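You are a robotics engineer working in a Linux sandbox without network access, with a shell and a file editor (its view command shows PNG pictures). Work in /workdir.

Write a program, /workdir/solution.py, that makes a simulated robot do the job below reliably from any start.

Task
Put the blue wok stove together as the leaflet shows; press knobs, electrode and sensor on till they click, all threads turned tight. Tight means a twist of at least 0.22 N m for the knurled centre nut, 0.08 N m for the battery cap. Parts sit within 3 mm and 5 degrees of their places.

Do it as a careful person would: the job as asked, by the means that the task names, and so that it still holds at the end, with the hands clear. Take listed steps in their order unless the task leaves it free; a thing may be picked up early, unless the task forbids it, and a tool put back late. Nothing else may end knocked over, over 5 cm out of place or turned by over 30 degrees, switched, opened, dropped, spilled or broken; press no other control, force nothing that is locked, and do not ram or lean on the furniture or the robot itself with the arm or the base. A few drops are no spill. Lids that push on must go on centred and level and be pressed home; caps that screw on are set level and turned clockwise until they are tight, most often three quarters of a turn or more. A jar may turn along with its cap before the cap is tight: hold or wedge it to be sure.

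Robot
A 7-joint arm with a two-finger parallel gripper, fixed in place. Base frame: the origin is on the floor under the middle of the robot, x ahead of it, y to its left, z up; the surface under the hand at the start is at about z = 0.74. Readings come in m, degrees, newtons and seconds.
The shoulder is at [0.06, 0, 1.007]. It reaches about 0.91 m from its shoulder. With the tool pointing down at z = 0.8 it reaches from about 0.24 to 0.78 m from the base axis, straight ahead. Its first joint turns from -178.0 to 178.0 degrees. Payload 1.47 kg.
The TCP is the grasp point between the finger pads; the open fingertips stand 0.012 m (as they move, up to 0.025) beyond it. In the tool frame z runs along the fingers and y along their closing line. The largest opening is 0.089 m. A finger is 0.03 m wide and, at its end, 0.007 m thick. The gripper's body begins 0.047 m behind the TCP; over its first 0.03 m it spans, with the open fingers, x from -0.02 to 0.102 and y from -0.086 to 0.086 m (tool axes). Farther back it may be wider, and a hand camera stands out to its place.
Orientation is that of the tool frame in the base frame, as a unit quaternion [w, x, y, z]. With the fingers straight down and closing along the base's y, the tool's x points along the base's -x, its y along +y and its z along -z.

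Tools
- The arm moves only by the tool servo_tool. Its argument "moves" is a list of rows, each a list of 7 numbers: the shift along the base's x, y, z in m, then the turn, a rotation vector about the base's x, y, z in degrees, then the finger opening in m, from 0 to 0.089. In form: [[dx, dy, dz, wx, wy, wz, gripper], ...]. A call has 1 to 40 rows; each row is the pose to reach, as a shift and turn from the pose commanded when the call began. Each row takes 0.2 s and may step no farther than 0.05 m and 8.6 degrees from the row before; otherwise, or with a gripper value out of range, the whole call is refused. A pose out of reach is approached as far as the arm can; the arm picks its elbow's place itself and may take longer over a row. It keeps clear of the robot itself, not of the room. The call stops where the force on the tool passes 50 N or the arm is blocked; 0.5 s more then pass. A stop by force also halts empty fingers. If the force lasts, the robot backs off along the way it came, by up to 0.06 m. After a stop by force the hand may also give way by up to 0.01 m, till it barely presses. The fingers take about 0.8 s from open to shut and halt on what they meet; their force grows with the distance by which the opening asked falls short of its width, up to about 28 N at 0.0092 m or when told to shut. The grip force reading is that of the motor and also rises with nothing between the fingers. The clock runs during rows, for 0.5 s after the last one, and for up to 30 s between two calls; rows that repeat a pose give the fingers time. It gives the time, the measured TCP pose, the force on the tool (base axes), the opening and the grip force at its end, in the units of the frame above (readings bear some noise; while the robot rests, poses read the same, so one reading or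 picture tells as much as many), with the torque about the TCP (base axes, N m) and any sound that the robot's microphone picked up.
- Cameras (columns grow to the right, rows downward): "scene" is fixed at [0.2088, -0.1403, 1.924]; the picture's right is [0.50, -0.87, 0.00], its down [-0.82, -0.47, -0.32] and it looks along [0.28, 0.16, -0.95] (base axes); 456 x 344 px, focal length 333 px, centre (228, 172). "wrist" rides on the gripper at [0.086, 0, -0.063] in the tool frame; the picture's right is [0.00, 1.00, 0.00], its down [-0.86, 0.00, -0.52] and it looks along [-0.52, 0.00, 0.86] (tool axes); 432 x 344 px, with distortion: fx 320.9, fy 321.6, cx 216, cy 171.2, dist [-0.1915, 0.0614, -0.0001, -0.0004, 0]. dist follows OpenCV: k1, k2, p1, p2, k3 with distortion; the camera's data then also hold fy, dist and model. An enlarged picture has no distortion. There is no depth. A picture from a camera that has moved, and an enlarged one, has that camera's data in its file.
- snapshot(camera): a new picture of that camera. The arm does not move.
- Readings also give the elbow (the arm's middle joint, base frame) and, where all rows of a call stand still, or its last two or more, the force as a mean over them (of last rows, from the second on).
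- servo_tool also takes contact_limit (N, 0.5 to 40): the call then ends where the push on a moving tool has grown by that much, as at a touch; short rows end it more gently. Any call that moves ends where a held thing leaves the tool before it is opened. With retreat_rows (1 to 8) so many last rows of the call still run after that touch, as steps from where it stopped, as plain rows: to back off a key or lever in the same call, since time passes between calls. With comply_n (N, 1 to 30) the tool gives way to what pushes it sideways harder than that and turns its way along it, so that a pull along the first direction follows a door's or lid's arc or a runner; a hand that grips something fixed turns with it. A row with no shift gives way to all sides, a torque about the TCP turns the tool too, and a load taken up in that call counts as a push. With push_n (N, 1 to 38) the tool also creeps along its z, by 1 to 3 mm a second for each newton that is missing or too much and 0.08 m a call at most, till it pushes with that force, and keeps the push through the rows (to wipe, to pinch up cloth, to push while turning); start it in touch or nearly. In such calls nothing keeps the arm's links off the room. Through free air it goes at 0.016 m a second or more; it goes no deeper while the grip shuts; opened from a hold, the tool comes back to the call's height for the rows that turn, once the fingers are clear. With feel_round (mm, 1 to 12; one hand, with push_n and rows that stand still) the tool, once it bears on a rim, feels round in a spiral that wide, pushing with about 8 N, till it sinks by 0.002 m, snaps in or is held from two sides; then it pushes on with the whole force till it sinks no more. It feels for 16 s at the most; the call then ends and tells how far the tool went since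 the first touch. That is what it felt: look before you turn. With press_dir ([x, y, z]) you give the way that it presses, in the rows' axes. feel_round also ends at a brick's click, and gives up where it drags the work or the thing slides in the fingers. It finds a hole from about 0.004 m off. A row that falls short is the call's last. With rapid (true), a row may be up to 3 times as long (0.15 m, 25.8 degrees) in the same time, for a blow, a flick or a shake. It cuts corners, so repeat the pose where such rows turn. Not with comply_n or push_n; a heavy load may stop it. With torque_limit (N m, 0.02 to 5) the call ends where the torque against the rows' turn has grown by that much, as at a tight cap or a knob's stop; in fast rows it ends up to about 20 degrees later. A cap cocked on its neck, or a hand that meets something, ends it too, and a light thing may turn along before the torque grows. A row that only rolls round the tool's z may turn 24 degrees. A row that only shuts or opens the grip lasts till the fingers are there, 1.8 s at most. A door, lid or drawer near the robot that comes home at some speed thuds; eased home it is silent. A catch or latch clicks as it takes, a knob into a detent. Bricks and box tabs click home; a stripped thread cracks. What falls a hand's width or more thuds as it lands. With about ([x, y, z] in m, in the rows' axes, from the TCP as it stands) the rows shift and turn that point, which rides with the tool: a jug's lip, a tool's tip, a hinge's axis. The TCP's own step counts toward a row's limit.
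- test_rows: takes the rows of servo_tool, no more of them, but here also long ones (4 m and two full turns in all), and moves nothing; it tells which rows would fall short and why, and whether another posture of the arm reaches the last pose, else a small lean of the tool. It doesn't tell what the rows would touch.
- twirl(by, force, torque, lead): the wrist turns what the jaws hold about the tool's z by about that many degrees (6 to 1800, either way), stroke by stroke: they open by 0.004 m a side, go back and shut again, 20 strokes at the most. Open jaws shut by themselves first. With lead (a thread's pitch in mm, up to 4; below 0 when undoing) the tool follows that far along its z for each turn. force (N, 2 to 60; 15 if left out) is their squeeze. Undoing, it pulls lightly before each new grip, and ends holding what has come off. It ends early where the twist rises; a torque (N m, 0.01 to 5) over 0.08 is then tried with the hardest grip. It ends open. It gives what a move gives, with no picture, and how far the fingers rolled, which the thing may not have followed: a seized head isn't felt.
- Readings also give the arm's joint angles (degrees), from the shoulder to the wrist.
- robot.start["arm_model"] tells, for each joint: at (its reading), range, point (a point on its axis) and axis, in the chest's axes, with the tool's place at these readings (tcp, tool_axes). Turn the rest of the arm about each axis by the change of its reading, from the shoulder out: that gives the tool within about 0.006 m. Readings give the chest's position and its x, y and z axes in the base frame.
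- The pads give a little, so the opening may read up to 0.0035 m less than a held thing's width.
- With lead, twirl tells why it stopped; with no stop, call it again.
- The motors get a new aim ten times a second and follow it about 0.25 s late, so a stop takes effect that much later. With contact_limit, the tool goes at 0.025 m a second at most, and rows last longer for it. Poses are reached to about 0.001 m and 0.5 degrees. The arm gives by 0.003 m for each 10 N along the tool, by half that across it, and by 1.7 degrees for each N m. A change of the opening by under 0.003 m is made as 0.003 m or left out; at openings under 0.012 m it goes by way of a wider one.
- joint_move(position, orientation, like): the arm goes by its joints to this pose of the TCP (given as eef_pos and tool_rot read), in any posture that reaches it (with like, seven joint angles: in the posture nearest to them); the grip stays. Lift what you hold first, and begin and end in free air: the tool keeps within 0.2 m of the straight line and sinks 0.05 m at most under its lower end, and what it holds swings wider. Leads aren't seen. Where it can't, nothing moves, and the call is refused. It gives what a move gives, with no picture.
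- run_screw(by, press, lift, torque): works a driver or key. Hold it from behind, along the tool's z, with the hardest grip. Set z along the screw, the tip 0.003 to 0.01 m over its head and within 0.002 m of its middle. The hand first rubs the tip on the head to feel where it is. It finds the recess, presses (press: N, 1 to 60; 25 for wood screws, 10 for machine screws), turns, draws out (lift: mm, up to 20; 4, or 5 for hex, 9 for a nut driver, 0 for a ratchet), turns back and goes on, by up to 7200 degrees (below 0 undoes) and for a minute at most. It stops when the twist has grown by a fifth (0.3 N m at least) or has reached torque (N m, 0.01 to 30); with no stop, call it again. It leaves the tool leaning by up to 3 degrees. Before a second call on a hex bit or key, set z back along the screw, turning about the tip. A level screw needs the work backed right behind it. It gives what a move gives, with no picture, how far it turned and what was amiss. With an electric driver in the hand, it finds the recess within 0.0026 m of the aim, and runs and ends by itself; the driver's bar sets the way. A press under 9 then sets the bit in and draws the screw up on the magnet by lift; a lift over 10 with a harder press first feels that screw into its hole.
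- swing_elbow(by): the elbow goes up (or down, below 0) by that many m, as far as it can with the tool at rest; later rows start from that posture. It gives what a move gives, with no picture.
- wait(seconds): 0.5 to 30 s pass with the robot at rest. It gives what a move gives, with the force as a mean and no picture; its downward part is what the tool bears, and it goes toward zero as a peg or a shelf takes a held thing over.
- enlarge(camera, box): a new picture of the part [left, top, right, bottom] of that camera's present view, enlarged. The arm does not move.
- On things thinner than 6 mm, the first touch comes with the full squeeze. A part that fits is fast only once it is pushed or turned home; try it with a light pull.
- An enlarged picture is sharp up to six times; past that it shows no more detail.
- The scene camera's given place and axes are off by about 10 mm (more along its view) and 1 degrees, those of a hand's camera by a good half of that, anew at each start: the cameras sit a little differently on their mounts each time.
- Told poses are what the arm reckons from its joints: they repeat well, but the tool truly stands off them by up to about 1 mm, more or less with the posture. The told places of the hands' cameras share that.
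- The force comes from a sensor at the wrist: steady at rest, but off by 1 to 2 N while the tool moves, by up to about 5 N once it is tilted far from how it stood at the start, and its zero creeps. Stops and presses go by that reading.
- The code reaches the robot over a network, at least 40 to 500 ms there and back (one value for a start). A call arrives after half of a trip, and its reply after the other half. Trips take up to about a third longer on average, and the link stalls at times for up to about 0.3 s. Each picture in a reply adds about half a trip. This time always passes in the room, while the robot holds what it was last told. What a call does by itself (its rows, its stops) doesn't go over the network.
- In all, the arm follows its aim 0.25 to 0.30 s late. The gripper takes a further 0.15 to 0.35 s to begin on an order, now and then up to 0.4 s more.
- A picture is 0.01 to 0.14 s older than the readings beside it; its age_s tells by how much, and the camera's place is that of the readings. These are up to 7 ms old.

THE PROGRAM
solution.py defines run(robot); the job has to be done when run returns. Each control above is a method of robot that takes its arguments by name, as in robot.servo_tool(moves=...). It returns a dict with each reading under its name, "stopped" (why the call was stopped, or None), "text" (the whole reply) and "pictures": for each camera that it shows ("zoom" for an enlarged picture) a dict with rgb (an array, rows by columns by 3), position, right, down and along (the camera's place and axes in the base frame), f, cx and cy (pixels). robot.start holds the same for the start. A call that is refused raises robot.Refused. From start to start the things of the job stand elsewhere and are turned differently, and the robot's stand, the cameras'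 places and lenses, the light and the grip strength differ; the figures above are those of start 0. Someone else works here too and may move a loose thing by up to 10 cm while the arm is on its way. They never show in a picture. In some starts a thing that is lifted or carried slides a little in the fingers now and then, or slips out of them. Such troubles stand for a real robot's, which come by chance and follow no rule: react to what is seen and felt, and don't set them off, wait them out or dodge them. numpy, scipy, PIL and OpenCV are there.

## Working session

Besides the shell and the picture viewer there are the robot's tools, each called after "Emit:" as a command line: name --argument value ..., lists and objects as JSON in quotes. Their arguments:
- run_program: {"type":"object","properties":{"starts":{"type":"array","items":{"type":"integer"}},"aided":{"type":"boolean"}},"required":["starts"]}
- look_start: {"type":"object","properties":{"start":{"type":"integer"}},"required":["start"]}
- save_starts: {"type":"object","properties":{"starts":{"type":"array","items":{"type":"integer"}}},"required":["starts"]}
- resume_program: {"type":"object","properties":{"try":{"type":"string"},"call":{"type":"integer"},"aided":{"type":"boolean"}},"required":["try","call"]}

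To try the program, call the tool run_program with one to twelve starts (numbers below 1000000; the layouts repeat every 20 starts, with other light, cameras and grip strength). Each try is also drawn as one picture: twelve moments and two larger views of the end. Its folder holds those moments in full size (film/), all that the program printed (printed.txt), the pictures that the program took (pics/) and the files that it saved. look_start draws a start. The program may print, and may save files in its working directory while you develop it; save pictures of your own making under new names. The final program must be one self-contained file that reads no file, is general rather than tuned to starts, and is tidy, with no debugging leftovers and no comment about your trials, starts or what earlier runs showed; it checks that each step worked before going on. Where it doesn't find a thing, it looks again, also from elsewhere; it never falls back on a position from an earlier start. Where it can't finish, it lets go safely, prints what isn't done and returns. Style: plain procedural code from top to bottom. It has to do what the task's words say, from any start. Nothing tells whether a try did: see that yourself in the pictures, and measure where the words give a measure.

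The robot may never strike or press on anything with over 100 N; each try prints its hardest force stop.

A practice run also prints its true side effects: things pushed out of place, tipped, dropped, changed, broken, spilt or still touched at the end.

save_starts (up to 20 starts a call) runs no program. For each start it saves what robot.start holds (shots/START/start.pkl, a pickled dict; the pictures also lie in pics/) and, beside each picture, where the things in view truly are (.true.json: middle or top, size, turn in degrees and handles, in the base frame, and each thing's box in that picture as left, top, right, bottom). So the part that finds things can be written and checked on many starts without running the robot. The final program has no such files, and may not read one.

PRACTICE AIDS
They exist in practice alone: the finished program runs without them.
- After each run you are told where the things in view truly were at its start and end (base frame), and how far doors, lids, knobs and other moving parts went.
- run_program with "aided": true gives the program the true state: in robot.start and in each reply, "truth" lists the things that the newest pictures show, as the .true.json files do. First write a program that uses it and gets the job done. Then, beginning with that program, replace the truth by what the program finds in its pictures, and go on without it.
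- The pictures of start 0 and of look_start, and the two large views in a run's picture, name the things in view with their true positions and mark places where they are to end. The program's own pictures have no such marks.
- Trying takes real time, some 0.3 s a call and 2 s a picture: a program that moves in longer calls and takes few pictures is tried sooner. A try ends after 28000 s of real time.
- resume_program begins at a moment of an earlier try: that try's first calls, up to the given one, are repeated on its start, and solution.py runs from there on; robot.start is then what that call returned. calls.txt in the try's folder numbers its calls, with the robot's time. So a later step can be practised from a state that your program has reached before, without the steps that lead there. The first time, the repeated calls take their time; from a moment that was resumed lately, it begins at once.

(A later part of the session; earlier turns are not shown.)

```bash
cd /workdir && cat src/p4_survey.py
```

```text
# ---------------------------------------------------------------------------------------------
# Finding the things, and how the camera sits on the hand
# ---------------------------------------------------------------------------------------------

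FOUND = 0.35
ALL_ROUND = np.arange(0, 360, 8)
ON_TABLE = pose((0, 0, TABLE))
LOOSE_KINDS = ["shield", "pan", "burner", "large ring", "small ring", "knob", "nut", "collar",
               "battery", "burner cap", "battery cap"]
COPIES = {"knob": 3, "support": 4}


def names_of(kind):
    return [f"{kind} {n + 1}" for n in range(COPIES[kind])] if kind in COPIES else [kind]


def kind_of(name):
    return name.rstrip(" 0123456789")


def is_flat(name):
    return kind_of(name) == "support"


def has_toppled(frame):
    return tilt(frame) > 45


def remember(name, frame):
    kind = f"lying {name}" if name in SLENDER and has_toppled(frame) else kind_of(name)
    state.things[name] = SimpleNamespace(form=SHAPES[kind], frame=frame)


def neighbours(name, frame):
    """The other known things that may hide some of a thing at a pose."""
    radius = SHAPES[kind_of(name)].radius
    return [(thing.form, thing.frame) for key, thing in state.things.items()
            if key not in (name, "leaflet")
            and length((thing.frame - frame)[:2, 3]) < thing.form.radius + radius + 110]


def from_above(place, distance=580):
    """Four pictures of the table round a place, or none if the arm cannot get there."""
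    angle = bearing(place)
    if not swing(viewpoint([*place[:2], TABLE], distance, angle + 180, 31.2)):
        return []
    return quarter_pictures()


def table_bearing():
    """The direction of the blue things in the scene camera's picture."""
    picture = state.robot.snapshot(camera="scene")["pictures"]["scene"]
    shot = new_shot(picture, np.eye(4), wood_tint([picture]))
    places = grid(spread(900, 8), spread(900, 8), [TABLE])
    places = places[np.abs(length(places[:, :2] - SHOULDER[:2]) - 525) < 275]
    places = places[in_picture(shot, project(shot, places))]
    blue = places[sample(shot.paints[BLUE], project(shot, places)[:, None])[:, 0] > 128]
    return float(np.median([bearing(place) for place in blue])) if len(blue) else 0.0


def survey(middle, turns=(-54, -18, 18, 54), radius=520):
    """Sets of pictures from a row of places over the table."""
    views = [from_above(SHOULDER + radius * towards(middle + angle)) for angle in turns]
    return [view for view in views if view]


def stove_in(shots, guess):
    """The stove's pose as one view shows it, free to lean and rise, and its agreement."""
    form = SHAPES["stove"]
    frame, _ = settle(form, guess, shots, (), 24, 3, spread(21, 3))
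    frame = fit(form, frame, shots, (10, 10, 15, 1, 1, 2), reaches=(12, 8, 4))
    return frame, float(agreement(form, frame, shots)[0])


def find_stove(views):
    """The stove's rough pose in a survey, or None."""
    form = SHAPES["stove"]
    shots = [shot for view in views for shot in view]
    for guess in likely_poses(form, ON_TABLE, ALL_ROUND, shots, 3, SHOULDER, 850):
        view = min(views, key=lambda view: length((view[0].camera - guess)[:2, 3]))
        frame, score = stove_in(view, guess)
        trace('stove', vec(frame), score)  #DBG
        if score > 0.45:
            return pose((*frame[:2, 3], TABLE), heading(frame[:3, 0]))
    return None


def calibrate(views, guess):
    """Find how the camera sits on the hand from views of the stove; gives the stove's pose."""
    form = SHAPES["stove"]
    corners = grid((-150, 100), (-100, 100), [55])
    seen = []
    for view in views:
        if visible_share(view, form, guess) > 0.7:
            frame, score = stove_in(view, guess)
            trace('  view', vec(frame), score)  #DBG
            if score > 0.45:
                seen.append((view, apply(inverse(view[0].camera) @ frame, corners)))
    if len(seen) < 3:
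        return None

    def misfits(change):
        stove = apply(guess @ step([*change[:2], 0, 0, 0, change[2]]), corners)
        gaps = [apply(view[0].told @ step(change[3:]), points) - stove for view, points in seen]
        return np.r_[np.ravel(gaps), change[3:] / [4, 4, 8, 0.7, 0.7, 0.7]]

    change = least_squares(misfits, np.zeros(9), loss="soft_l1").x
    shots = [shot for view, _ in seen for shot in view]
    for shot in shots:
        shot.camera = shot.told @ step(change[3:])
    frame = fit(form, guess @ step([*change[:2], 0, 0, 0, change[2]]), shots, (5, 5, 0, 0, 0, 2),
                reaches=(6, 4, 3, 2), camera_freedom=(5, 5, 9, 1, 1, 1))
    state.calibration = inverse(shots[0].told) @ shots[0].camera
    for view in views:
        for shot in view:
            shot.camera = shot.told @ state.calibration
    trace('calibrated', change[3:], vec(state.calibration), vec(frame), agreement(form, frame, shots))  #DBG
    return frame if agreement(form, frame, shots)[0] > 0.5 else None


def visible_share(shots, form, frame):
    points = apply(frame, form.hull[some(len(form.hull), 200)])
    return np.any([visible(shot, points, ()) for shot in shots], 0).mean()


def views_round(stove):
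    """Sets of close pictures of the stove from four sides."""
    middle = apply(stove, [-35, 0, 50])
    views = []
    for roll in (45, 135, 225, 315):
        if swing(viewpoint(middle, 310, bearing(middle) + roll, 0)):
            views.append([ready(picture) for picture in quarter_pictures()])
    return views


def unoccupied(name, frame):
    """Whether no other known thing stands where a thing is thought to be."""
    form = SHAPES[kind_of(name)]
    cloud = cloud_without(name)
    cloud = apply(inverse(frame), cloud[cloud[:, 2] < TABLE + 60])
    within = np.abs(cloud - form.middle) < 0.325 * np.ptp(form.hull, axis=0)
    return not within[:, np.abs(frame[2, :3]) < 0.7].all(1).any()


def standing_poses(name, shots):
    """The poses, best first, at which pictures show a thing standing on the table."""
    kind = kind_of(name)
    form = SHAPES[kind]
    yaws = {"rack": ALL_ROUND, "holder": ALL_ROUND[ALL_ROUND < 180]}.get(kind, [0])
    count, half, spacing = (8, 8, 2) if form.radius < 50 else (5, 12 if len(yaws) > 1 else 24, 3)
    guesses = likely_poses(form, ON_TABLE, yaws, shots, count, SHOULDER, 950)
    if state.last_seen is not None:
        guesses = likely_poses(form, ON_TABLE, yaws, shots, 4, state.last_seen, 140) + guesses
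    found = []
    for guess in guesses:
        if unoccupied(name, guess):
            frame, score = settle(form, guess, shots, neighbours(name, guess), half, spacing,
                                  (0,) if len(yaws) == 1 else (-6, -3, 0, 3, 6))
            if score > FOUND and unoccupied(name, frame):
                found.append((score, frame))
                if score > 0.65:
                    break
    trace('  found', name, [(vec(frame)[[0, 1, 5]], round(score, 2)) for score, frame in found])  #DBG
    return [frame for _, frame in sorted(found, key=lambda item: -item[0])]


def ways_to_lie(name):
    """The poses of a part that lies on the table with its top towards x."""
    height, rolls = (3, (90, -90)) if is_flat(name) else (SHAPES[name].radius, [0])
    return [pose((0, 0, TABLE + height), axes=turn([0, 90, 0])) @ pose(yaw=roll) for roll in rolls]


def find_toppled(name, shots):
    """See whether pictures show a part on its side better than standing."""
    form, best = SHAPES[f"lying {kind_of(name)}"], FOUND
    if name in state.things:
        thing = state.things[name]
        best = agreement(thing.form, thing.frame, shots, neighbours(name, thing.frame))[0]
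    guesses = [guess for rest in ways_to_lie(name)
               for guess in likely_poses(form, rest, ALL_ROUND, shots, 4, SHOULDER, 850)]
    for guess in guesses:
        if unoccupied(name, guess):
            shot = look(apply(guess, form.hull), 10)
            others = neighbours(name, guess)
            frame, score = settle(form, guess, [shot], others, 10, 1, range(0, 360, 5))
            keep(shot, name + ' toppled', [(form, frame)])  #DBG
            trace('  toppled?', name, apply(frame, form.middle)[:2], round(heading(frame[:3, 2])), round(score, 2), round(best, 2))  #DBG
            if score > best and unoccupied(name, frame):
                best = score
                remember(name, frame)


def open_rack_places():
    """The places in the rack at which no known support stands."""
    rack = state.things.get("rack")
    known = [thing.frame for name, thing in state.things.items() if is_flat(name)]
    return [place for place in RACK_PLACES
            if rack and all(length((rack.frame @ place - other)[:2, 3]) > 15 for other in known)]


def find_supports(shots, names):
    """Find the supports that are in the rack; the first ones also tell which way round it is."""
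    rack, form, places = state.things["rack"], SHAPES["support"], open_rack_places()
    frames = [rack.frame, rack.frame @ pose((-44, 0, 0), 180)]
    ways = []
    for frame in frames if len(places) == len(RACK_PLACES) else frames[:1]:
        found = []
        for place in places:
            others = [(rack.form, frame)]
            others += [(form, frame @ other) for other in RACK_PLACES if other is not place]
            found.append(settle(form, frame @ place, shots, others, 4, 1.3, (-1.5, 1.5)))
        ways.append((frame, sorted(found, key=lambda item: -item[1])[:len(names)]))
    rack.frame, found = max(ways, key=lambda way: sum(score for _, score in way[1]))
    found.sort(key=lambda item: length(item[0][:2, 3] - SHOULDER[:2]))
    for name, (frame, score) in zip(names, found):
        trace('  found', name, vec(frame)[[0, 1, 5]], round(score, 2))  #DBG
        if score > 0.25:
            remember(name, frame)


def find_probes(shots, names):
    """Find the holes of the holder in which the electrode and the sensor stand."""
    holder = state.things["holder"]
    others = [(holder.form, holder.frame)]
    for name in names:
        found = [settle(SHAPES[name], holder.frame @ place, shots, others, 3, 1)
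                 for place in HOLDER_PLACES]
        frame, score = max(found, key=lambda item: item[1])
        trace('  found', name, vec(frame)[[0, 1, 5]], round(score, 2))  #DBG
        if score > 0.3:
            remember(name, frame)


def find_leaflet(shots):
    stove = state.things["stove"].frame[:3, 3]
    form, behind = SHAPES["leaflet"], stove + 270 * towards(bearing(stove))
    for guess in likely_leaflet_poses(shots, bearing(stove) + spread(48, 3), behind, 260):
        frame = fit(form, guess, shots, (20, 20, 0, 0, 0, 5), reaches=(20, 12, 6, 3))
        if agreement(form, frame, shots)[0] > 0.5:
            remember("leaflet", frame)
            trace('  found leaflet', vec(frame)[[0, 1, 5]])  #DBG
            return


def missing(kind=None):
    """The things, or those of one kind, whose places are not known."""
    return [name for name in ["leaflet", "rack", "holder", *PLACES]
            if name not in state.things and kind in (None, kind_of(name))]


def find_stand(name, kinds, find_contents, shots):
    """Find the rack or the holder, which is known by its contents, and find those."""
    wanted = sum((missing(kind) for kind in kinds), [])
    if name in state.things and wanted:
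        find_contents(shots, wanted)
    elif name not in state.things:
        for frame in standing_poses(name, shots):
            remember(name, frame)
            find_contents(shots, wanted)
            if not wanted or any(content in state.things for content in wanted):
                break
            del state.things[name]


def find_things(shots):
    """Search pictures for the things whose places are not known."""
    if missing("leaflet"):
        find_leaflet(shots)
    find_stand("rack", ["support"], find_supports, shots)
    find_stand("holder", SOCKETS, find_probes, shots)
    for kind in LOOSE_KINDS:
        for name in missing(kind):
            for frame in standing_poses(name, shots)[:1]:
                remember(name, frame)


SURVEYS = (((-54, -18, 18, 54), 520), ((-72, -36, 0, 36, 72), 450), ((-45, -10, 25, 60), 570))


def look_over_table():
    """Find the stove, calibrate the camera on it, then find the rest; tells if there is a stove."""
    move(raised(state.hand, max(0, TABLE + 380 - state.hand[2, 3])))
    state.middle = table_bearing()
    views = []
    for turns, radius in SURVEYS:
        pictures = survey(state.middle, turns, radius)
        if not views:
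            state.wood = wood_tint(sum(pictures, []))
        views += [[ready(picture) for picture in view] for view in pictures]
        if "stove" not in state.things:
            stove = find_stove(views)
            if stove is not None:
                stove = calibrate(views + views_round(stove), stove)
            if stove is None:
                continue
            remember("stove", stove)
        find_things(sum(views, []))
        if not missing():
            break
    state.first_places = np.float32([thing.frame[:2, 3] for thing in state.things.values()])
    return "stove" in state.things


def forget_what_has_moved(shots):
    """Forget the loose things that pictures should show where they were, but do not."""
    for name, thing in list(state.things.items()):
        loose = name not in ("stove", "leaflet", *state.fitted)
        if loose and visible_share(shots, thing.form, thing.frame) > 0.8:
            _, score = settle(thing.form, thing.frame, shots, neighbours(name, thing.frame), 3, 1)
            if score < 0.25:
                trace('  MOVED', name, round(score, 2))  #DBG
                del state.things[name]


def shots_over(place):
    """Pictures from high over a place, or from as near to that as the arm gets."""
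    radius = np.clip(length(place[:2] - SHOULDER[:2]), 380, 600)
    pictures = from_above(SHOULDER + radius * towards(bearing(place)), 520)
    return [ready(picture) for picture in pictures]


def locate(name):
    """See to it that a part's place is known: look where it was last, then everywhere."""
    if name in state.things:
        return True
    state.asked = WIDE_OPEN
    rise_clear()
    places = [] if state.last_seen is None else [state.last_seen]
    places += [SHOULDER + radius * towards(state.middle + angle)
               for turns, radius in SURVEYS[:2] for angle in turns]
    for place in places:
        shots = shots_over(place)
        if shots:
            forget_what_has_moved(shots)
            find_things(shots)
            if name in SLENDER or (is_flat(name) and name not in state.things):
                find_toppled(name, shots)
        if name in state.things:
            return True
    return False


def find_stove_again():
    """Find the stove where it may have been moved to; the parts that are on it have gone along."""
    stove = state.things["stove"]
    state.asked = WIDE_OPEN
    rise_clear()
    shots = shots_over(stove.frame[:3, 3])
    if not shots:
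        return False
    guesses = likely_poses(stove.form, ON_TABLE, ALL_ROUND, shots, 3, stove.frame[:3, 3], 220)
    found = []
    for guess in [stove.frame, *guesses]:
        parts = [(state.things[name].form, guess @ PLACES[name]) for name in state.fitted]
        found.append(settle(stove.form, guess, shots, parts, 15, 1.5, spread(6, 1.5)))
    frame, score = max(found, key=lambda item: item[1])
    trace('  STOVE AGAIN', frame is not None and vec(inverse(stove.frame) @ frame)[[0, 1, 5]], score)  #DBG
    if score > FOUND:
        change = frame @ inverse(stove.frame)
        for thing in [stove] + [state.things[name] for name in state.fitted]:
            thing.frame = change @ thing.frame
        state.stove_in_doubt = False
    return not state.stove_in_doubt
```

```bash
cd /workdir && cut -c1-220 runs/033_start1/trace.txt | grep -v "^ *stove\|hover\|down \|shut" | head -90
```

```text
  view [528.38  -9.68 739.76  -0.21   0.4    0.64] 0.7177053957015521
  view [526.61  -9.05 739.68  -0.04   0.43   0.68] 0.6027867257661925
  view [526.34  -9.04 738.45   0.32   0.43   0.83] 0.7653022453180065
  view [527.96  -9.62 738.85  -0.15   0.53   0.87] 0.7480307153997886
  view [528.59  -8.32 738.87  -0.26   0.02   0.86] 0.6148114675930831
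  view [527.06  -7.04 738.81   0.44  -0.11   0.89] 0.7412338121785219
calibrated [ 0.56  2.41 -0.42  0.16 -0.15 -0.4 ] [ 0.9   2.43 -0.21  0.18 -0.2  -0.39] [527.68  -8.44 740.     0.     0.     1.1 ] [0.7]
  found leaflet [787.95 -87.25  -1.73]
  found rack [(array([ 709.04, -399.14,  152.21]), 0.46)]
  found support 1 [ 773.73 -371.74  -27.61] 0.5
  found support 2 [ 756.98 -403.55  -27.58] 0.49
  found support 3 [ 740.31 -435.45  -27.74] 0.5
  found support 4 [ 723.71 -467.49  -27.74] 0.54
  found holder [(array([ 431.13, -370.25,  103.54]), 0.8)]
  found electrode [ 419.36 -321.95  103.54] 0.62
  found sensor [ 430.96 -370.53  103.54] 0.63
  found shield [(array([615.54, 332.29,   0.  ]), 0.86)]
  found pan [(array([412.15, 241.46,   0.  ]), 0.93)]
  found burner [(array([ 562.7 , -234.96,    0.  ]), 0.68)]
  found large ring [(array([414.11, 410.18,   0.  ]), 0.88)]
  found small ring [(array([708.63, 169.41,   0.  ]), 0.74)]
  found knob 1 [(array([ 427.44, -201.93,    0.  ]), 0.81)]
  found knob 2 [(array([ 357.84, -235.56,    0.  ]), 0.84)]
  found knob 3 [(array([ 369.1 , -530.54,    0.  ]), 0.82)]
  found nut [(array([ 355.33, -338.97,    0.  ]), 0.88)]
  found collar [(array([582.06, 146.87,   0.  ]), 0.72)]
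  found battery [(array([ 586.12, -387.97,    0.  ]), 0.64)]
  found burner cap [(array([ 567.22, -473.35,    0.  ]), 0.69)]
  found battery cap [(array([ 538.38, -343.4 ,    0.  ]), 0.48)]
== shield 48.2
  plan shield [0.0, 1.0, 0.0, 178.0, 169.0, 25.0, 14.0] 3.6
  plan shield [0.0, 1.0, 0.0, 178.0, 169.0, 25.0, 14.0] 3.6
   travel at 252 19
  held [-0.52  0.59] free [-0.22 -0.04  0.18  0.02 -0.44 -0.06] 0.72
   travel at 204 12
  slide [-0.13 -0.03 -0.23 -0.69 -0.12 -0.03] 0.85 0.85 TRUE [ 0.15 -2.17  0.21] tilt 1 z [128, 191]
  lowered [0. 0. 0.] [-0.01  0.29] 0.1 [-0.2  0.4 -2.1]
  ended [-0.18 -0.36 -0.  ] 0.2 0.83 TRUE [ 0.25 -1.89  0.  ] tilt 0 z [40, 100]
== support 1 113.0
  plan support 1 [26.0, 0.0, 0.0, 180.0, 228.0, 9.0, 11.7] 11.7
   travel at 197 16
  side [ 0.3   0.13 -0.1 ] 0.9 0.69 TRUE [-0.19 -2.16 -0.25] tilt 0 z [12, 115]
   travel at 197 16
   travel at 255 19
  LOST support 1 [516.1  254.3  746.67] [(array([503., 208.,   3.]), 'tilt', 90), (array([ 742., -398.,   63.]), 'tilt', 0), (array([ 725., -430.,   63.]), 'tilt', 0), (array([ 708., -462.,   63.]), 'tilt', 0)]
  found support 1 [ 769.03 -376.17  -29.29] 0.0
  toppled? support 1 [525.65 234.27] 130 0.3 0.35
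  toppled? support 1 [288.5  202.76] -92 0.16 0.35
  toppled? support 1 [272.71 147.77] 12 0.27 0.35
  toppled? support 1 [528.11 231.23] -50 0.32 0.35
  toppled? support 1 [499.9  180.92] 42 0.2 0.35
  toppled? support 1 [288.1 164. ] 90 0.24 0.35
  found support 1 [ 766.97 -373.88  -23.61] 0.03
  toppled? support 1 [ 180.53 -568.69] 132 0.23 0.35
  toppled? support 1 [ 205.51 -553.  ] 132 0.24 0.35
  toppled? support 1 [ 151.21 -587.72] 133 0.25 0.35
  toppled? support 1 [ 290.79 -509.9 ] -90 0.21 0.35
  toppled? support 1 [ 192.5  -561.37] 113 0.25 0.35
  toppled? support 1 [ 184.99 -545.64] -148 0.2 0.35
  toppled? support 1 [ 290.77 -509.78] 90 0.24 0.35
  toppled? support 1 [ 156.83 -563.38] -148 0.22 0.35
  found support 1 [ 767.16 -374.69  -30.54] 0.03
  toppled? support 1 [526.09 234.57] 130 0.27 0.35
  toppled? support 1 [276.64 -34.33] 86 0.19 0.35
  toppled? support 1 [555.51 214.92] -168 0.09 0.35
  toppled? support 1 [520.29 220.62] -69 0.4 0.35
  toppled? support 1 [494.4  188.73] 43 0.13 0.4
  toppled? support 1 [278.65 -32.96] -100 0.38 0.4
  STAND UP (90, array([701.46, 274.62]), 30, 7.5) -101
   travel at 421 20
  LOST fallen support [486.56 262.81 743.  ] []
  found support 1 [ 769.03 -376.17  -29.29] 0.0
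  toppled? support 1 [525.67 234.02] 130 0.3 0.35
  toppled? support 1 [288.4  206.08] -92 0.19 0.35
  toppled? support 1 [528.78 178.25] -50 0.16 0.35
  toppled? support 1 [528.21 230.86] -50 0.32 0.35
  toppled? support 1 [499.79 180.55] 42 0.22 0.35
  toppled? support 1 [288.44 217.42] 92 0.24 0.35
  toppled? support 1 [289.95 171.43] 90 0.24 0.35
  found support 1 [ 766.93 -374.07  -23.51] 0.03
  toppled? support 1 [ 181.79 -568.17] 132 0.23 0.35
  toppled? support 1 [ 207.33 -552.21] 132 0.25 0.35
  toppled? support 1 [ 161.06 -581.72] 133 0.24 0.35
  toppled? support 1 [ 194.59 -585.57] 9 0.13 0.35
  toppled? support 1 [ 198.02 -558.12] 113 0.27 0.35
  toppled? support 1 [ 183.66 -546.79] -148 0.19 0.35
  toppled? support 1 [ 156.79 -563.68] -148 0.25 0.35
  toppled? support 1 [ 290.73 -510.28] 90 0.24 0.35
  found support 1 [ 767.56 -374.93  -30.73] 0.02
  toppled? support 1 [526.18 234.13] 130 0.22 0.35
```

```bash
cd /workdir && for s in 0 1 2 10 13 19; do echo "#### $s"; grep -v "^ *stove\|hover\|down \|shut\|travel\|  view\|calibrated" runs/033_start$s/trace.txt | awk '/^== support 1/{f=1} f' | awk '!/toppled\?/ || ($(NF-1)>0.3)' | grep -v "found support . .* 0\.0[0-9]*$\|found support . .* 0\.1[0-9]*$\|^  last\|plan " | cut -c1-170 | uniq | head -60; done 2>&1 | head -190
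```

```text
#### 0
== support 1 114.7
  side [ 0.34  0.35 -0.15] 1.1 0.81 TRUE [ 0.3   0.46 -0.2 ] tilt 0 z [12, 115]
  LOST support 1 [634.74 346.08 746.46] [(array([617., 313.,  42.]), 'tilt', 36), (array([ 635., -375.,   63.]), 'tilt', 0), (array([ 625., -409.,   63.]), 'tilt', 0), (a
  toppled? support 1 [615.81 300.1 ] -161 0.65 0.35
  STAND UP (0, array([ 659.51, -345.4 ]), 45, 3.4) 170
  held [-0.88  0.  ] free [-0.19  0.19  0.18  0.08 -0.29 -0.38] 0.53
  slide [ 0.37 -0.11  0.12  0.14 -0.78  0.14] 0.73 0.73 
  lowered [0. 0. 0.] [-0.07  0.48] -0.3 [-0.5 -0.2  0.2]
  side [ 0.85  0.96 -0.11] 0.3 0.71 TRUE [ 0.47  0.83 -0.24] tilt 0 z [12, 115]
  lowered [-1.  0.  0.] [-0.24 -0.05] 0.3 [ 0.1  0.4 -0.2]
  ended [-0.2  -0.42 -0.04] 0.4 0.74 TRUE [ 0.15  0.77 -0.31] tilt 0 z [40, 143]
== support 2 269.5
  side [ 0.15  0.26 -0.18] 1.1 0.79 TRUE [ 0.77  0.3  -0.17] tilt 0 z [12, 115]
  lowered [-1.  0.  0.] [ 0.18 -0.48] 4.2 [-0.9  0.5 -0.3]
  ended [-1.06  2.24 -1.01] 3.3 0.78 TRUE [-0.17 -0.16  0.66] tilt 4 z [37, 145]
  FAKED TILT False
  STRAIGHTENED [ 0.09 -0.2   0.81  0.3   0.1   0.04] [-0.2  0.3  0.1]
  ended [ 0.98  0.35 -0.09] 0.5 0.73 TRUE [-0.32  1.16 -0.26] tilt 0 z [40, 143]
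== support 3 348.6
  side [ 0.03  0.39 -0.19] 1.3 0.76 TRUE [ 0.26  0.86 -0.16] tilt 0 z [12, 115]
  LOST support 3 [ 364.04 -241.77  745.04] [(array([628.,  98.,  91.]), 'tilt', 0), (array([629., -38.,  91.]), 'tilt', 0), (array([ 394., -257.,   42.]), 'tilt', 39), (a
  toppled? support 3 [273.89 -70.69] 9 0.35 0.35
  STAND UP (90, array([742.48, 402.79]), 30, 9.0) 30
  LOST fallen support [220.56 -62.18 743.  ] []
  toppled? support 3 [273.88 -50.54] 9 0.31 0.35
  toppled? support 3 [-37.33 210.82] 180 0.4 0.35
  toppled? support 3 [122.61 151.78] -11 0.33 0.4
  STAND UP (90, array([724.84, 431.27]), 15, 3.6) 79
   NOT ARRIVED [ 126.08  -63.1  -299.52    6.35    4.51  -19.9 ] [166.3, -39.4, -27.4, 114.0, -35.4, 110.6, 115.0]
  LOST fallen support [ 14.03 227.53 743.  ] []
  toppled? support 3 [ 211.39 -324.44] -49 0.32 0.35
  toppled? support 3 [ 246.8 -303.1] -68 0.33 0.35
  toppled? support 3 [271.94 202.93] 9 0.31 0.35
  toppled? support 3 [272.29 204.33] -11 0.35 0.35
STOP support 3
END 935.3 cpu 390
#### 1
== support 1 113.0
  side [ 0.3   0.13 -0.1 ] 0.9 0.69 TRUE [-0.19 -2.16 -0.25] tilt 0 z [12, 115]
  LOST support 1 [516.1  254.3  746.67] [(array([503., 208.,   3.]), 'tilt', 90), (array([ 742., -398.,   63.]), 'tilt', 0), (array([ 725., -430.,   63.]), 'tilt', 0), (a
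  toppled? support 1 [528.11 231.23] -50 0.32 0.35
  toppled? support 1 [520.29 220.62] -69 0.4 0.35
  toppled? support 1 [278.65 -32.96] -100 0.38 0.4
  STAND UP (90, array([701.46, 274.62]), 30, 7.5) -101
  LOST fallen support [486.56 262.81 743.  ] []
  toppled? support 1 [528.21 230.86] -50 0.32 0.35
  toppled? support 1 [519.17 219.44] -70 0.41 0.35
  STAND UP (90, array([701.46, 274.62]), 30, 8.5) -102
  LOST fallen support [485.9  261.99 743.  ] []
  toppled? support 1 [525.49 234.54] 130 0.31 0.35
  toppled? support 1 [528.12 231.39] -50 0.33 0.35
  toppled? support 1 [519.78 219.85] -70 0.39 0.35
  toppled? support 1 [278.42 -32.76] -100 0.4 0.39
  STAND UP (90, array([650.58, 370.64]), 15, 3.4) -105
  LOST fallen support [270.46  20.66 743.  ] []
  toppled? support 1 [ 272.77 -324.25] 9 0.53 0.35
  toppled? support 1 [528.68 231.26] -51 0.32 0.53
  STAND UP (90, array([ 483.82, -560.63]), 15, 3.5) 72
  LOST fallen support [ 219.45 -315.64  743.  ] []
  toppled? support 1 [519.84 220.02] -70 0.42 0.35
  toppled? support 1 [280.72 -32.89] -99 0.31 0.42
  STAND UP (90, array([701.46, 274.62]), 30, 8.0) -101
  LOST fallen support [486.42 262.45 743.  ] []
  toppled? support 1 [528.29 230.96] -50 0.33 0.35
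  toppled? support 1 [519.85 220.18] -70 0.4 0.35
  STAND UP (90, array([701.46, 274.62]), 30, 8.1) -102
   NOT ARRIVED [-1.41 -1.49 -1.05  0.02 -0.23 -0.44] [18.2, 17.5, -5.6, 119.2, 39.3, 54.8, -124.1]
  LOST fallen support [486.53 262.69 743.  ] []
FAILED support 1
== support 2 557.2
  side [ 0.15  0.06 -0.11] 0.3 0.61 TRUE [-0.28 -2.26 -0.24] tilt 0 z [12, 115]
  lowered [-1.  0.  0.] [3.52 0.03] 4.4 [ 2.4 -2.9 -1.7]
  ended [-1.1   1.93 -1.07] 3.1 0.75 TRUE [ 0.41 -2.2   0.72] tilt 3 z [37, 145]
  FAKED TILT False
  STRAIGHTENED [ 0.4   0.12  0.27  0.3  -0.2   0.25] [0.3 0.4 0.2]
  ended [ 1.15  0.23 -0.01] 0.5 0.71 TRUE [ 0.36 -2.3  -0.34] tilt 0 z [40, 143]
== support 3 637.7
  side [-0.41  0.38 -0.04] 0.1 0.62 TRUE [-0.08 -2.72 -0.31] tilt 0 z [12, 115]
  LOST support 3 [562.58 317.5  746.61] [(array([503., 208.,   3.]), 'tilt', 90), (array([599., -78.,  91.]), 'tilt', 0), (array([556., 351.,   3.]), 'tilt', 90), (array(
  toppled? support 3 [579.4  330.15] 47 0.31 0.35
  toppled? support 3 [554.54 352.71] 47 0.66 0.35
  STAND UP (90, array([711.41, 256.57]), 15, 6.7) 14
  held [-0.39 -0.  ] free [-0.2   0.14  0.47  0.27  0.18  0.07] 0.63
  slide [-0.07  0.26  0.15  0.24  0.14 -0.08] 0.8 0.8 
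  STAND UP (0, array([445.54,  70.61]), 57, 8.7) 158
  held [ 0.07 -0.  ] free [-0.36  0.04  0.55 -0.03 -0.69 -0.29] 0.63
   NOT ARRIVED [ 16.8    6.5  -61.     3.79  19.61   9.13] [-8.0, 50.2, 54.9, 66.2, 141.6, -94.8, -175.1]
  EASE DOWN 20.0
   NOT ARRIVED [63.57  4.97 15.52  3.86 20.08  9.64] [-8.8, 48.9, 55.4, 67.2, 142.2, -94.7, -174.6]
  LOST fallen support [399.49  22.68 691.76] []
  toppled? support 3 [530.4 237.7] -57 0.33 0.35
  toppled? support 3 [530.61 237.03] -57 0.36 0.35
  toppled? support 3 [280.56 -32.86] -99 0.33 0.36
  STAND UP (90, array([701.46, 274.62]), 30, 3.7) -90
  held [0.48 0.  ] free [ 0.88 -0.02  0.18 -0.09 -1.39  0.08] 0.4
  slide [ 0.01  0.12 -1.07 -0.35  0.56 -0.19] 0.47 0.48 
  STAND UP (0, array([445.54,  70.61]), 57, 8.4) 179
#### 2
== support 1 87.0
  side [ 0.05 -1.29 -0.06] 0.3 0.72 TRUE [-0.53  0.06 -0.29] tilt 0 z [12, 115]
  LOST support 1 [ 278.55 -377.93  743.45] [(array([ 303., -403.,    3.]), 'tilt', 90), (array([ 294., -705.,   63.]), 'tilt', 0), (array([ 268., -731.,   63.]), 'tilt', 
  toppled? support 1 [  11.63 -374.43] -56 0.34 0.35
  found support 1 [ 330.18 -695.36  -44.15] 0.2
  toppled? support 1 [-255.18 -465.27] 58 0.32 0.35
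  toppled? support 1 [ 268.22 -400.44] 92 0.39 0.35
  toppled? support 1 [ 188.84 -198.75] -57 0.31 0.35
  toppled? support 1 [ 252.3  -133.25] -35 0.34 0.35
  toppled? support 1 [ 259.03 -126.02] -53 0.34 0.35
  toppled? support 1 [169.06 170.23] 99 0.34 0.35
  toppled? support 1 [138.7  170.31] 81 0.42 0.35
  STAND UP (90, array([ 784.95, -245.56]), 15, 6.8) 27
  LOST fallen support [152.77 117.23 743.  ] []
  found support 1 [ 331.01 -695.19  -43.51] 0.22
  toppled? support 1 [-254.99 -465.48] 58 0.32 0.35
  toppled? support 1 [ 268.27 -400.42] 92 0.39 0.35
  toppled? support 1 [-107.74 -333.93] -96 0.31 0.35
  toppled? support 1 [ 252.34 -133.64] -35 0.34 0.35
  toppled? support 1 [ 233.92 -152.2 ] -55 0.31 0.35
  toppled? support 1 [ 258.46 -127.23] -53 0.33 0.35
STOP support 1
END 447.9 cpu 286
#### 10
== support 1 100.0
  side [ 0.18  0.37 -0.22] 1.1 0.76 TRUE [-1.18  0.88 -0.13] tilt 0 z [12, 115]
  LOST support 1 [512.78 534.4  764.42] [(array([ 693., -202.,   63.]), 'tilt', 0), (array([ 679., -235.,   63.]), 'tilt', 0), (array([458., 534.,   3.]), 'tilt', 90), (a
  toppled? support 1 [477.82 561.66] 147 0.33 0.35
  toppled? support 1 [459.53 533.57] 147 0.72 0.35
  STAND UP (90, array([734.89, 554.99]), 30, 3.3) 98
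  held [-0.19 -0.  ] free [ 1.17  0.23  1.72 -0.2  -3.01 -0.36] 0.7
  slide [-0.82  0.06 -1.18  0.15  2.54  0.02] 0.74 0.74 
  STAND UP (0, array([587.18, 212.57]), 57, 12.0) 179
  held [-0.27  0.  ] free [-0.06  0.1   0.06  0.12 -0.2  -0.23] 0.53
   HEARD ['heard: thud, thud']
   stopped: stopped in row 10: the held thing left the tool; the commanded pose is now the measured one [0.2 0.4 0.2]
   INTERRUPTED [ -84.88 -141.89    0.97   -7.42   44.32  -44.08] 0.0
  LOST fallen support [697.19 342.08 888.41] []
  toppled? support 1 [238.82 184.04] -90 0.33 0.35
STOP support 1
END 354.9 cpu 155
#### 13
== support 1 93.5
  side [ 1.27 -0.08 -0.1 ] 0.9 0.72 TRUE [ 1.63  1.81 -0.25] tilt 0 z [12, 115]
   NOT ARRIVED [ 7.39 13.05  0.53 -0.33  0.15 -0.09] [40.0, 67.4, -25.5, 26.7, 23.4, 88.5, 115.9]
  LOST support 1 [686.74 409.32 744.6 ] [(array([ 706., -295.,   63.]), 'tilt', 0), (array([ 687., -326.,   63.]), 'tilt', 0), (array([654., 431.,   3.]), 'tilt', 90), (a
  toppled? support 1 [654.62 428.24] -167 0.54 0.35
  STAND UP (0, array([609.07, 116.78]), 57, 7.9) 160
  held [0.2 0. ] free [ 0.74 -0.11  0.06 -0.08 -0.84  0.32] 0.54
  slide [-0.29  0.12  0.53  0.22  0.1   0.32] 0.84 0.84 
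  lowered [0. 0. 0.] [ 2.07 -0.14] -4.6 [ 0.3  2.  -1.7]
  ended [-0.34  1.31 -0.02] 0.4 0.73 TRUE [ 0.55  1.3  -0.33] tilt 0 z [40, 143]
  STRAIGHTENED [ 0.22  0.02  0.01  0.13  0.01 -0.  ] [-0.4  0.   0.2]
  ended [ 0.01 -0.19 -0.04] 0.4 0.73 TRUE [ 0.23  1.45 -0.31] tilt 0 z [40, 143]
== support 2 216.5
  side [ 0.94 -0.51 -0.09] 0.3 0.8 TRUE [ 0.93  2.39 -0.26] tilt 0 z [12, 115]
  lowered [-1.  0.  0.] [ 0.12 -0.27] 2.5 [ 0.5 -0.4 -0.7]
  ended [-0.95  2.24 -1.04] 3.4 0.72 TRUE [0.41 2.48 0.69] tilt 4 z [37, 145]
  FAKED TILT False
  STRAIGHTENED [ 0.16 -0.71  0.42 -0.15  0.02 -0.05] [0.  0.2 0.1]
  ended [-1.93  1.28 -0.98] 3.2 0.74 TRUE [1.03 2.28 0.63] tilt 3 z [37, 145]
  STRAIGHTENED [ 0.06 -0.44  0.5  -0.21  0.09 -0.16] [-0.3  0.3  0.2]
  ended [ 0.32 -0.16 -0.11] 0.5 0.71 TRUE [ 0.78  1.91 -0.24] tilt 0 z [40, 143]
== support 3 309.1
  side [ 1.48  0.5  -0.07] 0.4 0.66 TRUE [ 0.54  1.57 -0.28] tilt 0 z [12, 115]
   NOT ARRIVED [ 6.95 -6.21  0.93 -0.23  0.02  0.29] [24.6, 71.0, 37.8, 21.8, -35.2, 91.3, -132.8]
  LOST support 3 [671.13 368.22 790.22] [(array([ 706., -295.,   63.]), 'tilt', 0), (array([722., 363.,  21.]), 'tilt', 57), (array([597., 107.,  91.]), 'tilt', 0), (arra
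STOP support 3
END 509.0 cpu 189
#### 19
== support 1 90.1
  side [ 0.74  0.4  -0.14] 1.1 0.79 TRUE [ 0.89  0.18 -0.21] tilt 0 z [12, 115]
  LOST support 1 [559.2  445.85 747.96] [(array([547., 413.,  43.]), 'tilt', 36), (array([ 623., -297.,   63.]), 'tilt', 0), (array([ 622., -333.,   63.]), 'tilt', 0), (a
  toppled? support 1 [541.82 412.06] -87 0.65 0.35
  STAND UP (90, array([695.32, 499.62]), 15, 3.0) -131
  held [-0.04  0.  ] free [-1.   -0.31  0.69  0.01 -0.18  0.28] 0.68
  slide [-0.04  0.05 -0.34  0.1   0.42  0.09] 0.76 0.76 
  STAND UP (0, array([ 640.06, -263.42]), 45, 3.4) -179
  held [0.45 0.  ] free [-0.36 -0.27 -0.18 -0.17  0.38  0.35] 0.6
  slide [ 0.1  -0.05  0.42 -0.06 -0.64 -0.09] 0.78 0.78 
  lowered [0. 0. 0.] [1.   0.47] -1.1 [-0.8  0.3 -1.9]
  side [ 0.16  1.57 -0.22] 1.3 0.78 TRUE [ 0.52  0.24 -0.13] tilt 0 z [12, 115]
  lowered [-1.  0.  0.] [ 0.28 -0.24] -0.2 [-0.6 -0.5  0.3]
  ended [-0.16  0.76 -0.12] 0.8 0.75 TRUE [ 1.27  0.7  -0.23] tilt 0 z [40, 143]
== support 2 255.8
  side [-0.08  1.87 -0.1 ] 0.9 0.71 TRUE [ 0.68  0.69 -0.25] tilt 0 z [12, 115]
  lowered [-1.  0.  0.] [1.41 0.07] 3.4 [-0.3  2.5 -2.5]
  ended [ 0.19  0.48 -0.06] 0.3 0.69 TRUE [ 0.53  0.46 -0.29] tilt 0 z [40, 143]
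  FAKED TILT True
  ended [-0.19  0.    0.  ] 0.2 0.68 TRUE [ 0.72  0.46 -0.29] tilt 0 z [40, 143]
  STRAIGHTENED [ 0.01 -0.96  0.03 -0.25 -0.19 -0.19] [0.1 0.1 0. ]
```

```bash
cd /workdir && grep -n "" runs/033_start1/trace.txt | awk -F: '/== support 3/{f=1} f' | grep -v "toppled?.* 0\.[012][0-9]* 0\.[0-9]*$\|found support . .* 0\.[01][0-9]*$" | cut -c1-200 | sed -n 8,75p; echo; grep -n "" runs/033_start10/trace.txt | awk '/STAND UP \(0/{f=1} f' | head -14 | cut -c1-200
```

```text
231:  shut 6.0 [-0.1  0.3  0.6]
232:   travel at 285 23
233:  LOST support 3 [562.58 317.5  746.61] [(array([503., 208.,   3.]), 'tilt', 90), (array([599., -78.,  91.]), 'tilt', 0), (array([556., 351.,   3.]), 'tilt', 90), (array([ 708., -462.,   63.]), 't
236:  toppled? support 3 [579.4  330.15] 47 0.31 0.35
239:  toppled? support 3 [554.54 352.71] 47 0.66 0.35
243:  STAND UP (90, array([711.41, 256.57]), 15, 6.7) 14
244:   travel at 421 9
245:  hover [ 0.53 -0.    0.  ] 0.74 
246:  down [-0.23 -0.24  0.47  0.01 -0.03  0.06] [ 0.2 -0.4  0.7]
247:  shut 20.0 [-1.3 -0.5  2.8]
248:  held [-0.39 -0.  ] free [-0.2   0.14  0.47  0.27  0.18  0.07] 0.63
249:   travel at 94 22
250:  slide [-0.07  0.26  0.15  0.24  0.14 -0.08] 0.8 0.8 
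251:  STAND UP (0, array([445.54,  70.61]), 57, 8.7) 158
252:   travel at 118 31
253:  hover [-0.91  0.   -0.  ] 0.72 
254:  down [ 0.62  0.25 -0.18 -0.07  0.13  0.08] [0.6 0.6 1.1]
255:  shut 20.0 [0.6 0.6 1.2]
256:  held [ 0.07 -0.  ] free [-0.36  0.04  0.55 -0.03 -0.69 -0.29] 0.63
257:   travel at 221 17
258:   NOT ARRIVED [ 16.8    6.5  -61.     3.79  19.61   9.13] [-8.0, 50.2, 54.9, 66.2, 141.6, -94.8, -175.1]
259:  EASE DOWN 20.0
260:   travel at 333 6
261:   NOT ARRIVED [63.57  4.97 15.52  3.86 20.08  9.64] [-8.8, 48.9, 55.4, 67.2, 142.2, -94.7, -174.6]
262:  LOST fallen support [399.49  22.68 691.76] []
266:  toppled? support 3 [528.42 240.79] 123 0.3 0.35
268:  toppled? support 3 [530.4 237.7] -57 0.33 0.35
285:  toppled? support 3 [530.61 237.03] -57 0.36 0.35
287:  toppled? support 3 [280.56 -32.86] -99 0.33 0.36
288:  STAND UP (90, array([701.46, 274.62]), 30, 3.7) -90
289:   travel at 421 21
290:  hover [0.79 0.   0.  ] 0.48 
291:  down [-0.28 -0.48  0.14 -0.1  -0.32  0.33] [ 0.6 -0.6  0.3]
292:  shut 20.0 [ 0.5 -0.5  0.6]
293:  held [0.48 0.  ] free [ 0.88 -0.02  0.18 -0.09 -1.39  0.08] 0.4
294:   travel at 96 17
295:  slide [ 0.01  0.12 -1.07 -0.35  0.56 -0.19] 0.47 0.48 
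296:  STAND UP (0, array([445.54,  70.61]), 57, 8.4) 179
297:   travel at 118 6
298:  hover [0.04 0.   0.  ] 0.48 
299:  down [ 0.17  0.16 -0.27 -0.14  0.08  0.63] [1.1 0.4 1. ]
300:  shut 20.0 [1.  0.1 1.7]
301:  held [0.17 0.  ] free [-0.19 -0.18  1.23 -0.2  -0.28 -0.1 ] 0.41
302:   travel at 221 16
303:  slide [-0.24 -0.09  0.23  0.08  0.15 -0.4 ] 0.48 0.43 
304:  lowered [0. 0. 0.] [ 2.6  -0.17] -3.8 [ 0.3 -0.9 -0.9]
305:  plan support 3 [0.0, 0.0, 0.0, 127.0, 127.0, 11.4, 11.5] 5.1
306:   travel at 225 7
307:  ended [-0.02  0.02 -0.07] 0.3 0.35 TRUE [-23.59  21.98  -0.28] tilt 0 z [40, 143]
308:   travel at 225 16
309:  hover [-0.   -0.44  0.47] 0.31 TRUE [-24.    21.56  -0.27] tilt 0 z [40, 143]
310:  down [ 0.11 -0.46  0.33  0.1   0.35 -0.23] [ 0.5 -0.2  0.5]
311:  shut 6.0 [ 0.2 -0.5  0.6]
312:  STRAIGHTENED [ 0.29 -0.23 -0.06 -0.08  0.05  0.15] [ 0.6 -0.1  0.6]
313:   travel at 225 15
314:  stove [ 0.09 -0.01  0.02] 0.46 1.64
315:  ended [-1.86 -1.32 -0.1 ] 0.3 0.34 TRUE [-21.82  23.35  -0.25] tilt 0 z [40, 143]
316:== support 4 968.2
317:  plan support 4 [26.0, 0.0, 0.0, 189.0, 46.0, 25.0, 12.2] 11.5
318:   travel at 224 15
319:  side [-0.09  0.17 -0.13] 0.4 0.66 TRUE [-0.8  -2.49 -0.22] tilt 0 z [12, 115]
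320:   travel at 197 16
321:  hover [-0.   -0.05  0.06] 0.83 TRUE [-0.77 -2.43 -0.22] tilt 0 z [12, 115]
322:  down [-0.42 -0.15  0.43 -0.05  0.15 -0.04] [0.3 0.  0.9]
323:  shut 6.0 [ 0.2 -0.1  1. ]
324:   travel at 278 18
325:  LOST support 4 [448.41 -91.1  815.92] [(array([599., -78.,  91.]), 'tilt', 0), (array([484., 151.,  21.]), 'tilt', 84), (array([462., -78.,  91.]), 'tilt', 3)]
347:  toppled? support 4 [292.06   1.53] -90 0.34 0.35

72:  STAND UP (0, array([587.18, 212.57]), 57, 12.0) 179
73:   travel at 118 7
74:  hover [-0.18 -0.   -0.  ] 0.57 
75:  down [ 0.81 -0.43 -0.76 -0.04  0.12 -0.07] [ 0.1 -0.1 -0.2]
76:  shut 20.1 [-0.1  0.   0.1]
77:  held [-0.27  0.  ] free [-0.06  0.1   0.06  0.12 -0.2  -0.23] 0.53
78:   travel at 221 20
79:   HEARD ['heard: thud, thud']
80:   stopped: stopped in row 10: the held thing left the tool; the commanded pose is now the measured one [0.2 0.4 0.2]
81:   INTERRUPTED [ -84.88 -141.89    0.97   -7.42   44.32  -44.08] 0.0
82:  LOST fallen support [697.19 342.08 888.41] []
83:  found support 1 [ 677.81 -280.66  -24.09] 0.0
84:  toppled? support 1 [539.29 330.06] -8 0.15 0.35
85:  found support 1 [ 675.91 -279.04  -20.14] 0.02
```

```bash
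cd /workdir && cat src/p3_motion.py
```

```text
# ---------------------------------------------------------------------------------------------
# Moving the arm and taking pictures
# ---------------------------------------------------------------------------------------------

SHOULDER = np.array([60.0, 0.0, 1007.0])
DOWN = np.diag([-1.0, 1.0, -1.0])
WIDE_OPEN = 88.0

# What the program knows: the robot's last readings, its camera, and where the things are.
state = SimpleNamespace()


def note(reply):
    """Keep the readings of a reply."""
    w, x, y, z = reply["tool_rot"]
    state.told_place = np.array(reply["eef_pos"]) * 1000
    state.hand = pose(state.told_place - state.offset,
                      axes=Rotation.from_quat([x, y, z, w]).as_matrix())
    state.opening = reply["width"] * 1000
    state.clicked |= "snap" in reply["text"] or "click" in reply["text"]
    state.slipped |= "left the tool" in reply["text"]
    state.force = np.array(reply["ft_force"])  #DBG
    state.reply = reply  #DBG
    log_call(reply)  #DBG
    if len(reply['text'].split('\n')) and any(k in reply['text'] for k in ('sound', 'heard', 'click', 'thud', 'crack')): trace('   HEARD', [l for l in reply['text'].split('\n') if any(k in l for k in ('sound', 'heard', 'click', 'thud', 'crack'))])  #DBG
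    if reply.get('stopped') and 'as was asked' not in reply['stopped'] and 'torque asked' not in reply['stopped']: trace('   stopped:', reply['stopped'], state.force)  #DBG
    return reply


def bearing(place):
    """The direction in which the shoulder sees a place."""
    return heading(place[:2] - SHOULDER[:2])


def hand_yaw(hand):
    return heading(hand[:3, 1]) - 90


def hand_axes(yaw, lean):
    """The fingers point down, then lean backwards about their closing line, and turn by yaw."""
    return turn([0, 0, yaw]) @ turn([0, lean, 0]) @ DOWN


def wrist_roll(hand):
    """The hand's yaw from the arm's plane; the last joint cannot take it through zero."""
    return (hand_yaw(hand) - bearing(apply(hand, [0, 0, -247]))) % 360


def spare_reach(hand):
    """How much farther the arm could stretch with the hand held like this."""
    along = hand[:3, 2]
    flange = apply(hand, [0, 0, -247]) - SHOULDER
    out = towards(heading(flange))
    out = out - along * (out @ along)
    return 648.8 - float(length(flange - 76 * out / length(out)))


def reachable(hand):
    nearest = length(apply(hand, [[0, 0, 0], [0, 0, -247], [100, 0, -90]])[:, :2]).min()
    return spare_reach(hand) > 6 and 10 < wrist_roll(hand) < 350 and nearest > 215


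def within_reach(hand):
    """A pose drawn in towards the robot as far as the arm's length demands."""
    return pose(-towards(bearing(hand[:3, 3])) * 1.2 * max(0, 4 - spare_reach(hand))) @ hand


def follow(path, **options):
    """Lead the tool through some poses, a row or more to each, until something stops it."""
    while True:
        path = [hand for a, b in zip([state.hand] + path, path) for hand in line(a, b, 49, 8.4)]
        rows = []
        while len(rows) < min(len(path), 40):
            aim = path[len(rows)]
            change = turn_between(state.hand, aim)
            if length(change) > 165:
                break
            rows.append([*((aim - state.hand)[:3, 3] / 1000), *change, state.asked / 1000])
        reply = note(state.robot.servo_tool(moves=np.array(rows).tolist(), **options))
        reached, path = path[len(rows) - 1], path[len(rows):]
        if reply["stopped"] or not path or not arrived(reached, 4):
            return reply


def arrived(target, within):
    return (length((state.hand - target)[:3, 3]) < within
            and length(turn_between(state.hand, target)) < within / 3)


def line(start, end, stride, swivel=7.0):
    """Poses at most a stride and a swivel apart on the straight way from one pose to another."""
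    shift, change = (end - start)[:3, 3], turn_between(start, end)
    count = int(max(1, np.ceil(length(shift) / stride), np.ceil(length(change) / swivel)))
    return [pose(start[:3, 3] + shift * t, axes=turn(change * t) @ start[:3, :3])
            for t in np.arange(1, count + 1) / count]


def move(target, stride=30.0, **options):
    return follow(line(state.hand, target, stride), **options)


def move_exactly(target):
    """Go straight to a pose, and make up for what the arm then still lacks."""
    for _ in range(3):
        reply = follow(line(state.hand, target, 20) + [target])
        if reply["stopped"] or arrived(target, 0.45):
            break
    return arrived(target, 2)


def set_opening(opening):
    state.asked = float(np.clip(opening, 0, WIDE_OPEN))
    return follow([state.hand])


def holding():
    return state.asked == 0 and state.opening > 2 and not state.slipped


def grip_unchanged():
    """Whether the fingers stand as when they shut; a part that tips in them pries them apart."""
    return holding() and abs(state.opening - state.shut_on) < 2.5


def swing(target):
    """Go by the joints to a pose high in the air, with the elbow over the arm's plane."""
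    x, y, z, w = Rotation.from_matrix(target[:3, :3]).as_quat()
    like = [bearing(apply(target, [0, 0, -247])), 10, 0, 90, 0, 70, 180 - wrist_roll(target)]
    try:
        note(state.robot.joint_move(position=((target[:3, 3] + state.offset) / 1000).tolist(),
                                    orientation=[float(w), float(x), float(y), float(z)],
                                    like=[float(angle) for angle in like]))
    except state.robot.Refused:
        return False
    return arrived(target, 6)


def arc(start, end):
    """Poses on a way round the robot that keeps within reach and within the wrist's range."""
    polar = []
    for hand in (start, end):
        place, yaw = hand[:3, 3], hand_yaw(hand)
        roll = wrist_roll(hand) + wrap(yaw - bearing(place) - wrist_roll(hand))
        lean = turn_between(pose(axes=DOWN), pose(yaw=-yaw) @ hand)
        radius = length(place[:2] - SHOULDER[:2])
        polar.append(np.array([bearing(place), radius, place[2], roll, *lean]))
    fine = []
    for t in np.linspace(0, 1, 240):
        angle, radius, height, roll, *lean = polar[0] + (polar[1] - polar[0]) * t
        place = SHOULDER * [1, 1, 0] + radius * towards(angle) + [0, 0, height]
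        fine.append(within_reach(pose(place, angle + roll, turn(lean) @ DOWN)))
    effort = np.cumsum([0] + [max(length((b - a)[:3, 3]) / 42, length(turn_between(a, b)) / 7.2)
                              for a, b in zip(fine, fine[1:])])
    if effort[-1] <= 2:
        return line(fine[0], fine[-1], 40)
    marks = np.r_[0.4, np.arange(1.1, effort[-1] - 1, 0.95), effort[-1] - 0.9, effort[-1] - 0.3]
    return [fine[np.searchsorted(effort, mark)] for mark in marks] + line(fine[-2], fine[-1], 40)


def clearance(hand, opening, cloud):
    """The least distance, up to 25, between the hand and the table or a cloud of points."""
    boxes = np.vstack([finger_boxes(opening), BODY_BOXES])
    local = (cloud - hand[:3, 3]) @ hand[:3, :3]
    x, y, z = local.T
    by_fingers, by_body = (np.abs(x) < 41) & (z < 50), (np.abs(x) < 135) & (z < -22)
    local = local[(np.abs(y) < 115) & (by_fingers | by_body)]
    outside = np.maximum(boxes[:, 0] - local[:, None], local[:, None] - boxes[:, 1])
    gaps = np.sqrt(np.einsum("ijk,ijk->ij", *[np.maximum(outside, 0)] * 2))
    lowest = (boxes * hand[2, :3]).min(1).sum(1).min() + hand[2, 3]
    return float(min(gaps.min(initial=25), 8 * (lowest - TABLE)))


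def cloud_without(name=None):
    """Points on all the known things but one."""
    return np.vstack([np.zeros((0, 3))] + [apply(thing.frame, thing.form.hull)
                                           for key, thing in state.things.items() if key != name])


def travel(target, carried=None):
    """Go up, across and down to a pose, high enough for the hand and what it carries."""
    cloud = cloud_without(carried)
    load = np.zeros((1, 3))
    if carried:
        load = apply(state.in_hand, state.things[carried].form.hull)
        load = load[some(len(load), 150)]
    for height in max(state.hand[2, 3], target[2, 3]) + np.arange(0, 300, 15):
        start, end = (raised(hand, height - hand[2, 3]) for hand in (state.hand, target))
        way = arc(start, end)
        if all(passes(hand, load, cloud) for hand in way[1:-1]):
            break
    trace('   travel at', round(height - TABLE), len(way))  #DBG
    up = line(state.hand, start, 20 if carried else 35) if height > state.hand[2, 3] + 1 else []
    down = line(end, target, 30) if height > target[2, 3] + 1 else []
    up, way, down = ([within_reach(hand) for hand in leg] for leg in (up, way, down))
    for leg in (up, way, down + [target]) if carried else [up + way + down + [target]]:
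        if leg and (follow(leg)["stopped"] or (carried and not grip_unchanged())):
            trace('   INTERRUPTED', vec(inverse(target) @ state.hand), state.opening)  #DBG
            return False
    if not arrived(target, 2): trace('   NOT ARRIVED', vec(inverse(target) @ state.hand), state.reply['joint angles'])  #DBG
    return arrived(target, 4)


def rise_clear():
    """Take the hand up, well over everything on the table."""
    height = TABLE + 330 - state.hand[2, 3]
    if height > 0:
        follow([within_reach(hand) for hand in line(state.hand, raised(state.hand, height), 30)])


def passes(hand, load, cloud):
    """Whether the hand and its load keep well over everything near them."""
    points = apply(hand, load)
    low, high = points.min(0) - 45, points.max(0) + 45
    under = ((cloud[:, :2] > low[:2]) & (cloud[:, :2] < high[:2])).all(1)
    return (cloud[under, 2].max(initial=TABLE) < points[:, 2].min() - 30
            and clearance(hand, max(state.opening, state.asked), cloud) > 20)


def take_picture(box):
    """An enlarged picture from the wrist; its camera's place also tells the hand's pose finely."""
    picture = state.robot.enlarge(camera="wrist", box=[float(edge) for edge in box])
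    state.truth = picture.get('truth')  #DBG
    picture = picture["pictures"]["zoom"]
    state.hand = told_camera(picture) @ inverse(CAMERA_MOUNT)
    state.offset = state.told_place - state.hand[:3, 3]
    picture["opening"] = state.opening
    record(picture)  #DBG
    return picture


def ready(picture):
    return new_shot(picture, state.calibration, state.wood)


def quarter_pictures():
    width, height = state.picture_size
    return [take_picture([x * width, y * height, (x + 0.53) * width, (y + 0.53) * height])
            for x in (0.001, 0.469) for y in (0.001, 0.469)]


def look(points=None, margin=0.0):
    """A picture of the whole view, or enlarged to hold some points with a margin round them."""
    half = state.picture_size / 2 - 1
    centre = state.picture_size / 2
    if points is not None:
        seen = apply(inverse(state.hand @ CAMERA_MOUNT @ state.calibration), points)
        depth = np.maximum(seen[:, 2:], 30)
        rays = seen[:, :2] / depth
        pixels = centre + state.focal * rays / (1 + 0.17 * (rays ** 2).sum(1, keepdims=True))
        pad = margin * state.focal / depth.min() + 4
        low, high = np.maximum(pixels.min(0) - pad, 0), np.minimum(pixels.max(0) + pad, 2 * centre)
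        half = half * np.clip(((high - low) / 2 / half).max(), 0.17, 1)
        centre = np.clip((low + high) / 2, half + 0.5, 2 * centre - half - 0.5)
    return ready(take_picture([*(centre - half), *(centre + half)]))


def viewpoint(place, distance, yaw, lean):
    """The hand's pose from which its camera looks at a place from a distance."""
    camera = pose(axes=hand_axes(yaw, lean)) @ CAMERA_MOUNT
    return pose(place - camera[:3, 2] * distance - camera[:3, 3], axes=hand_axes(yaw, lean))
```

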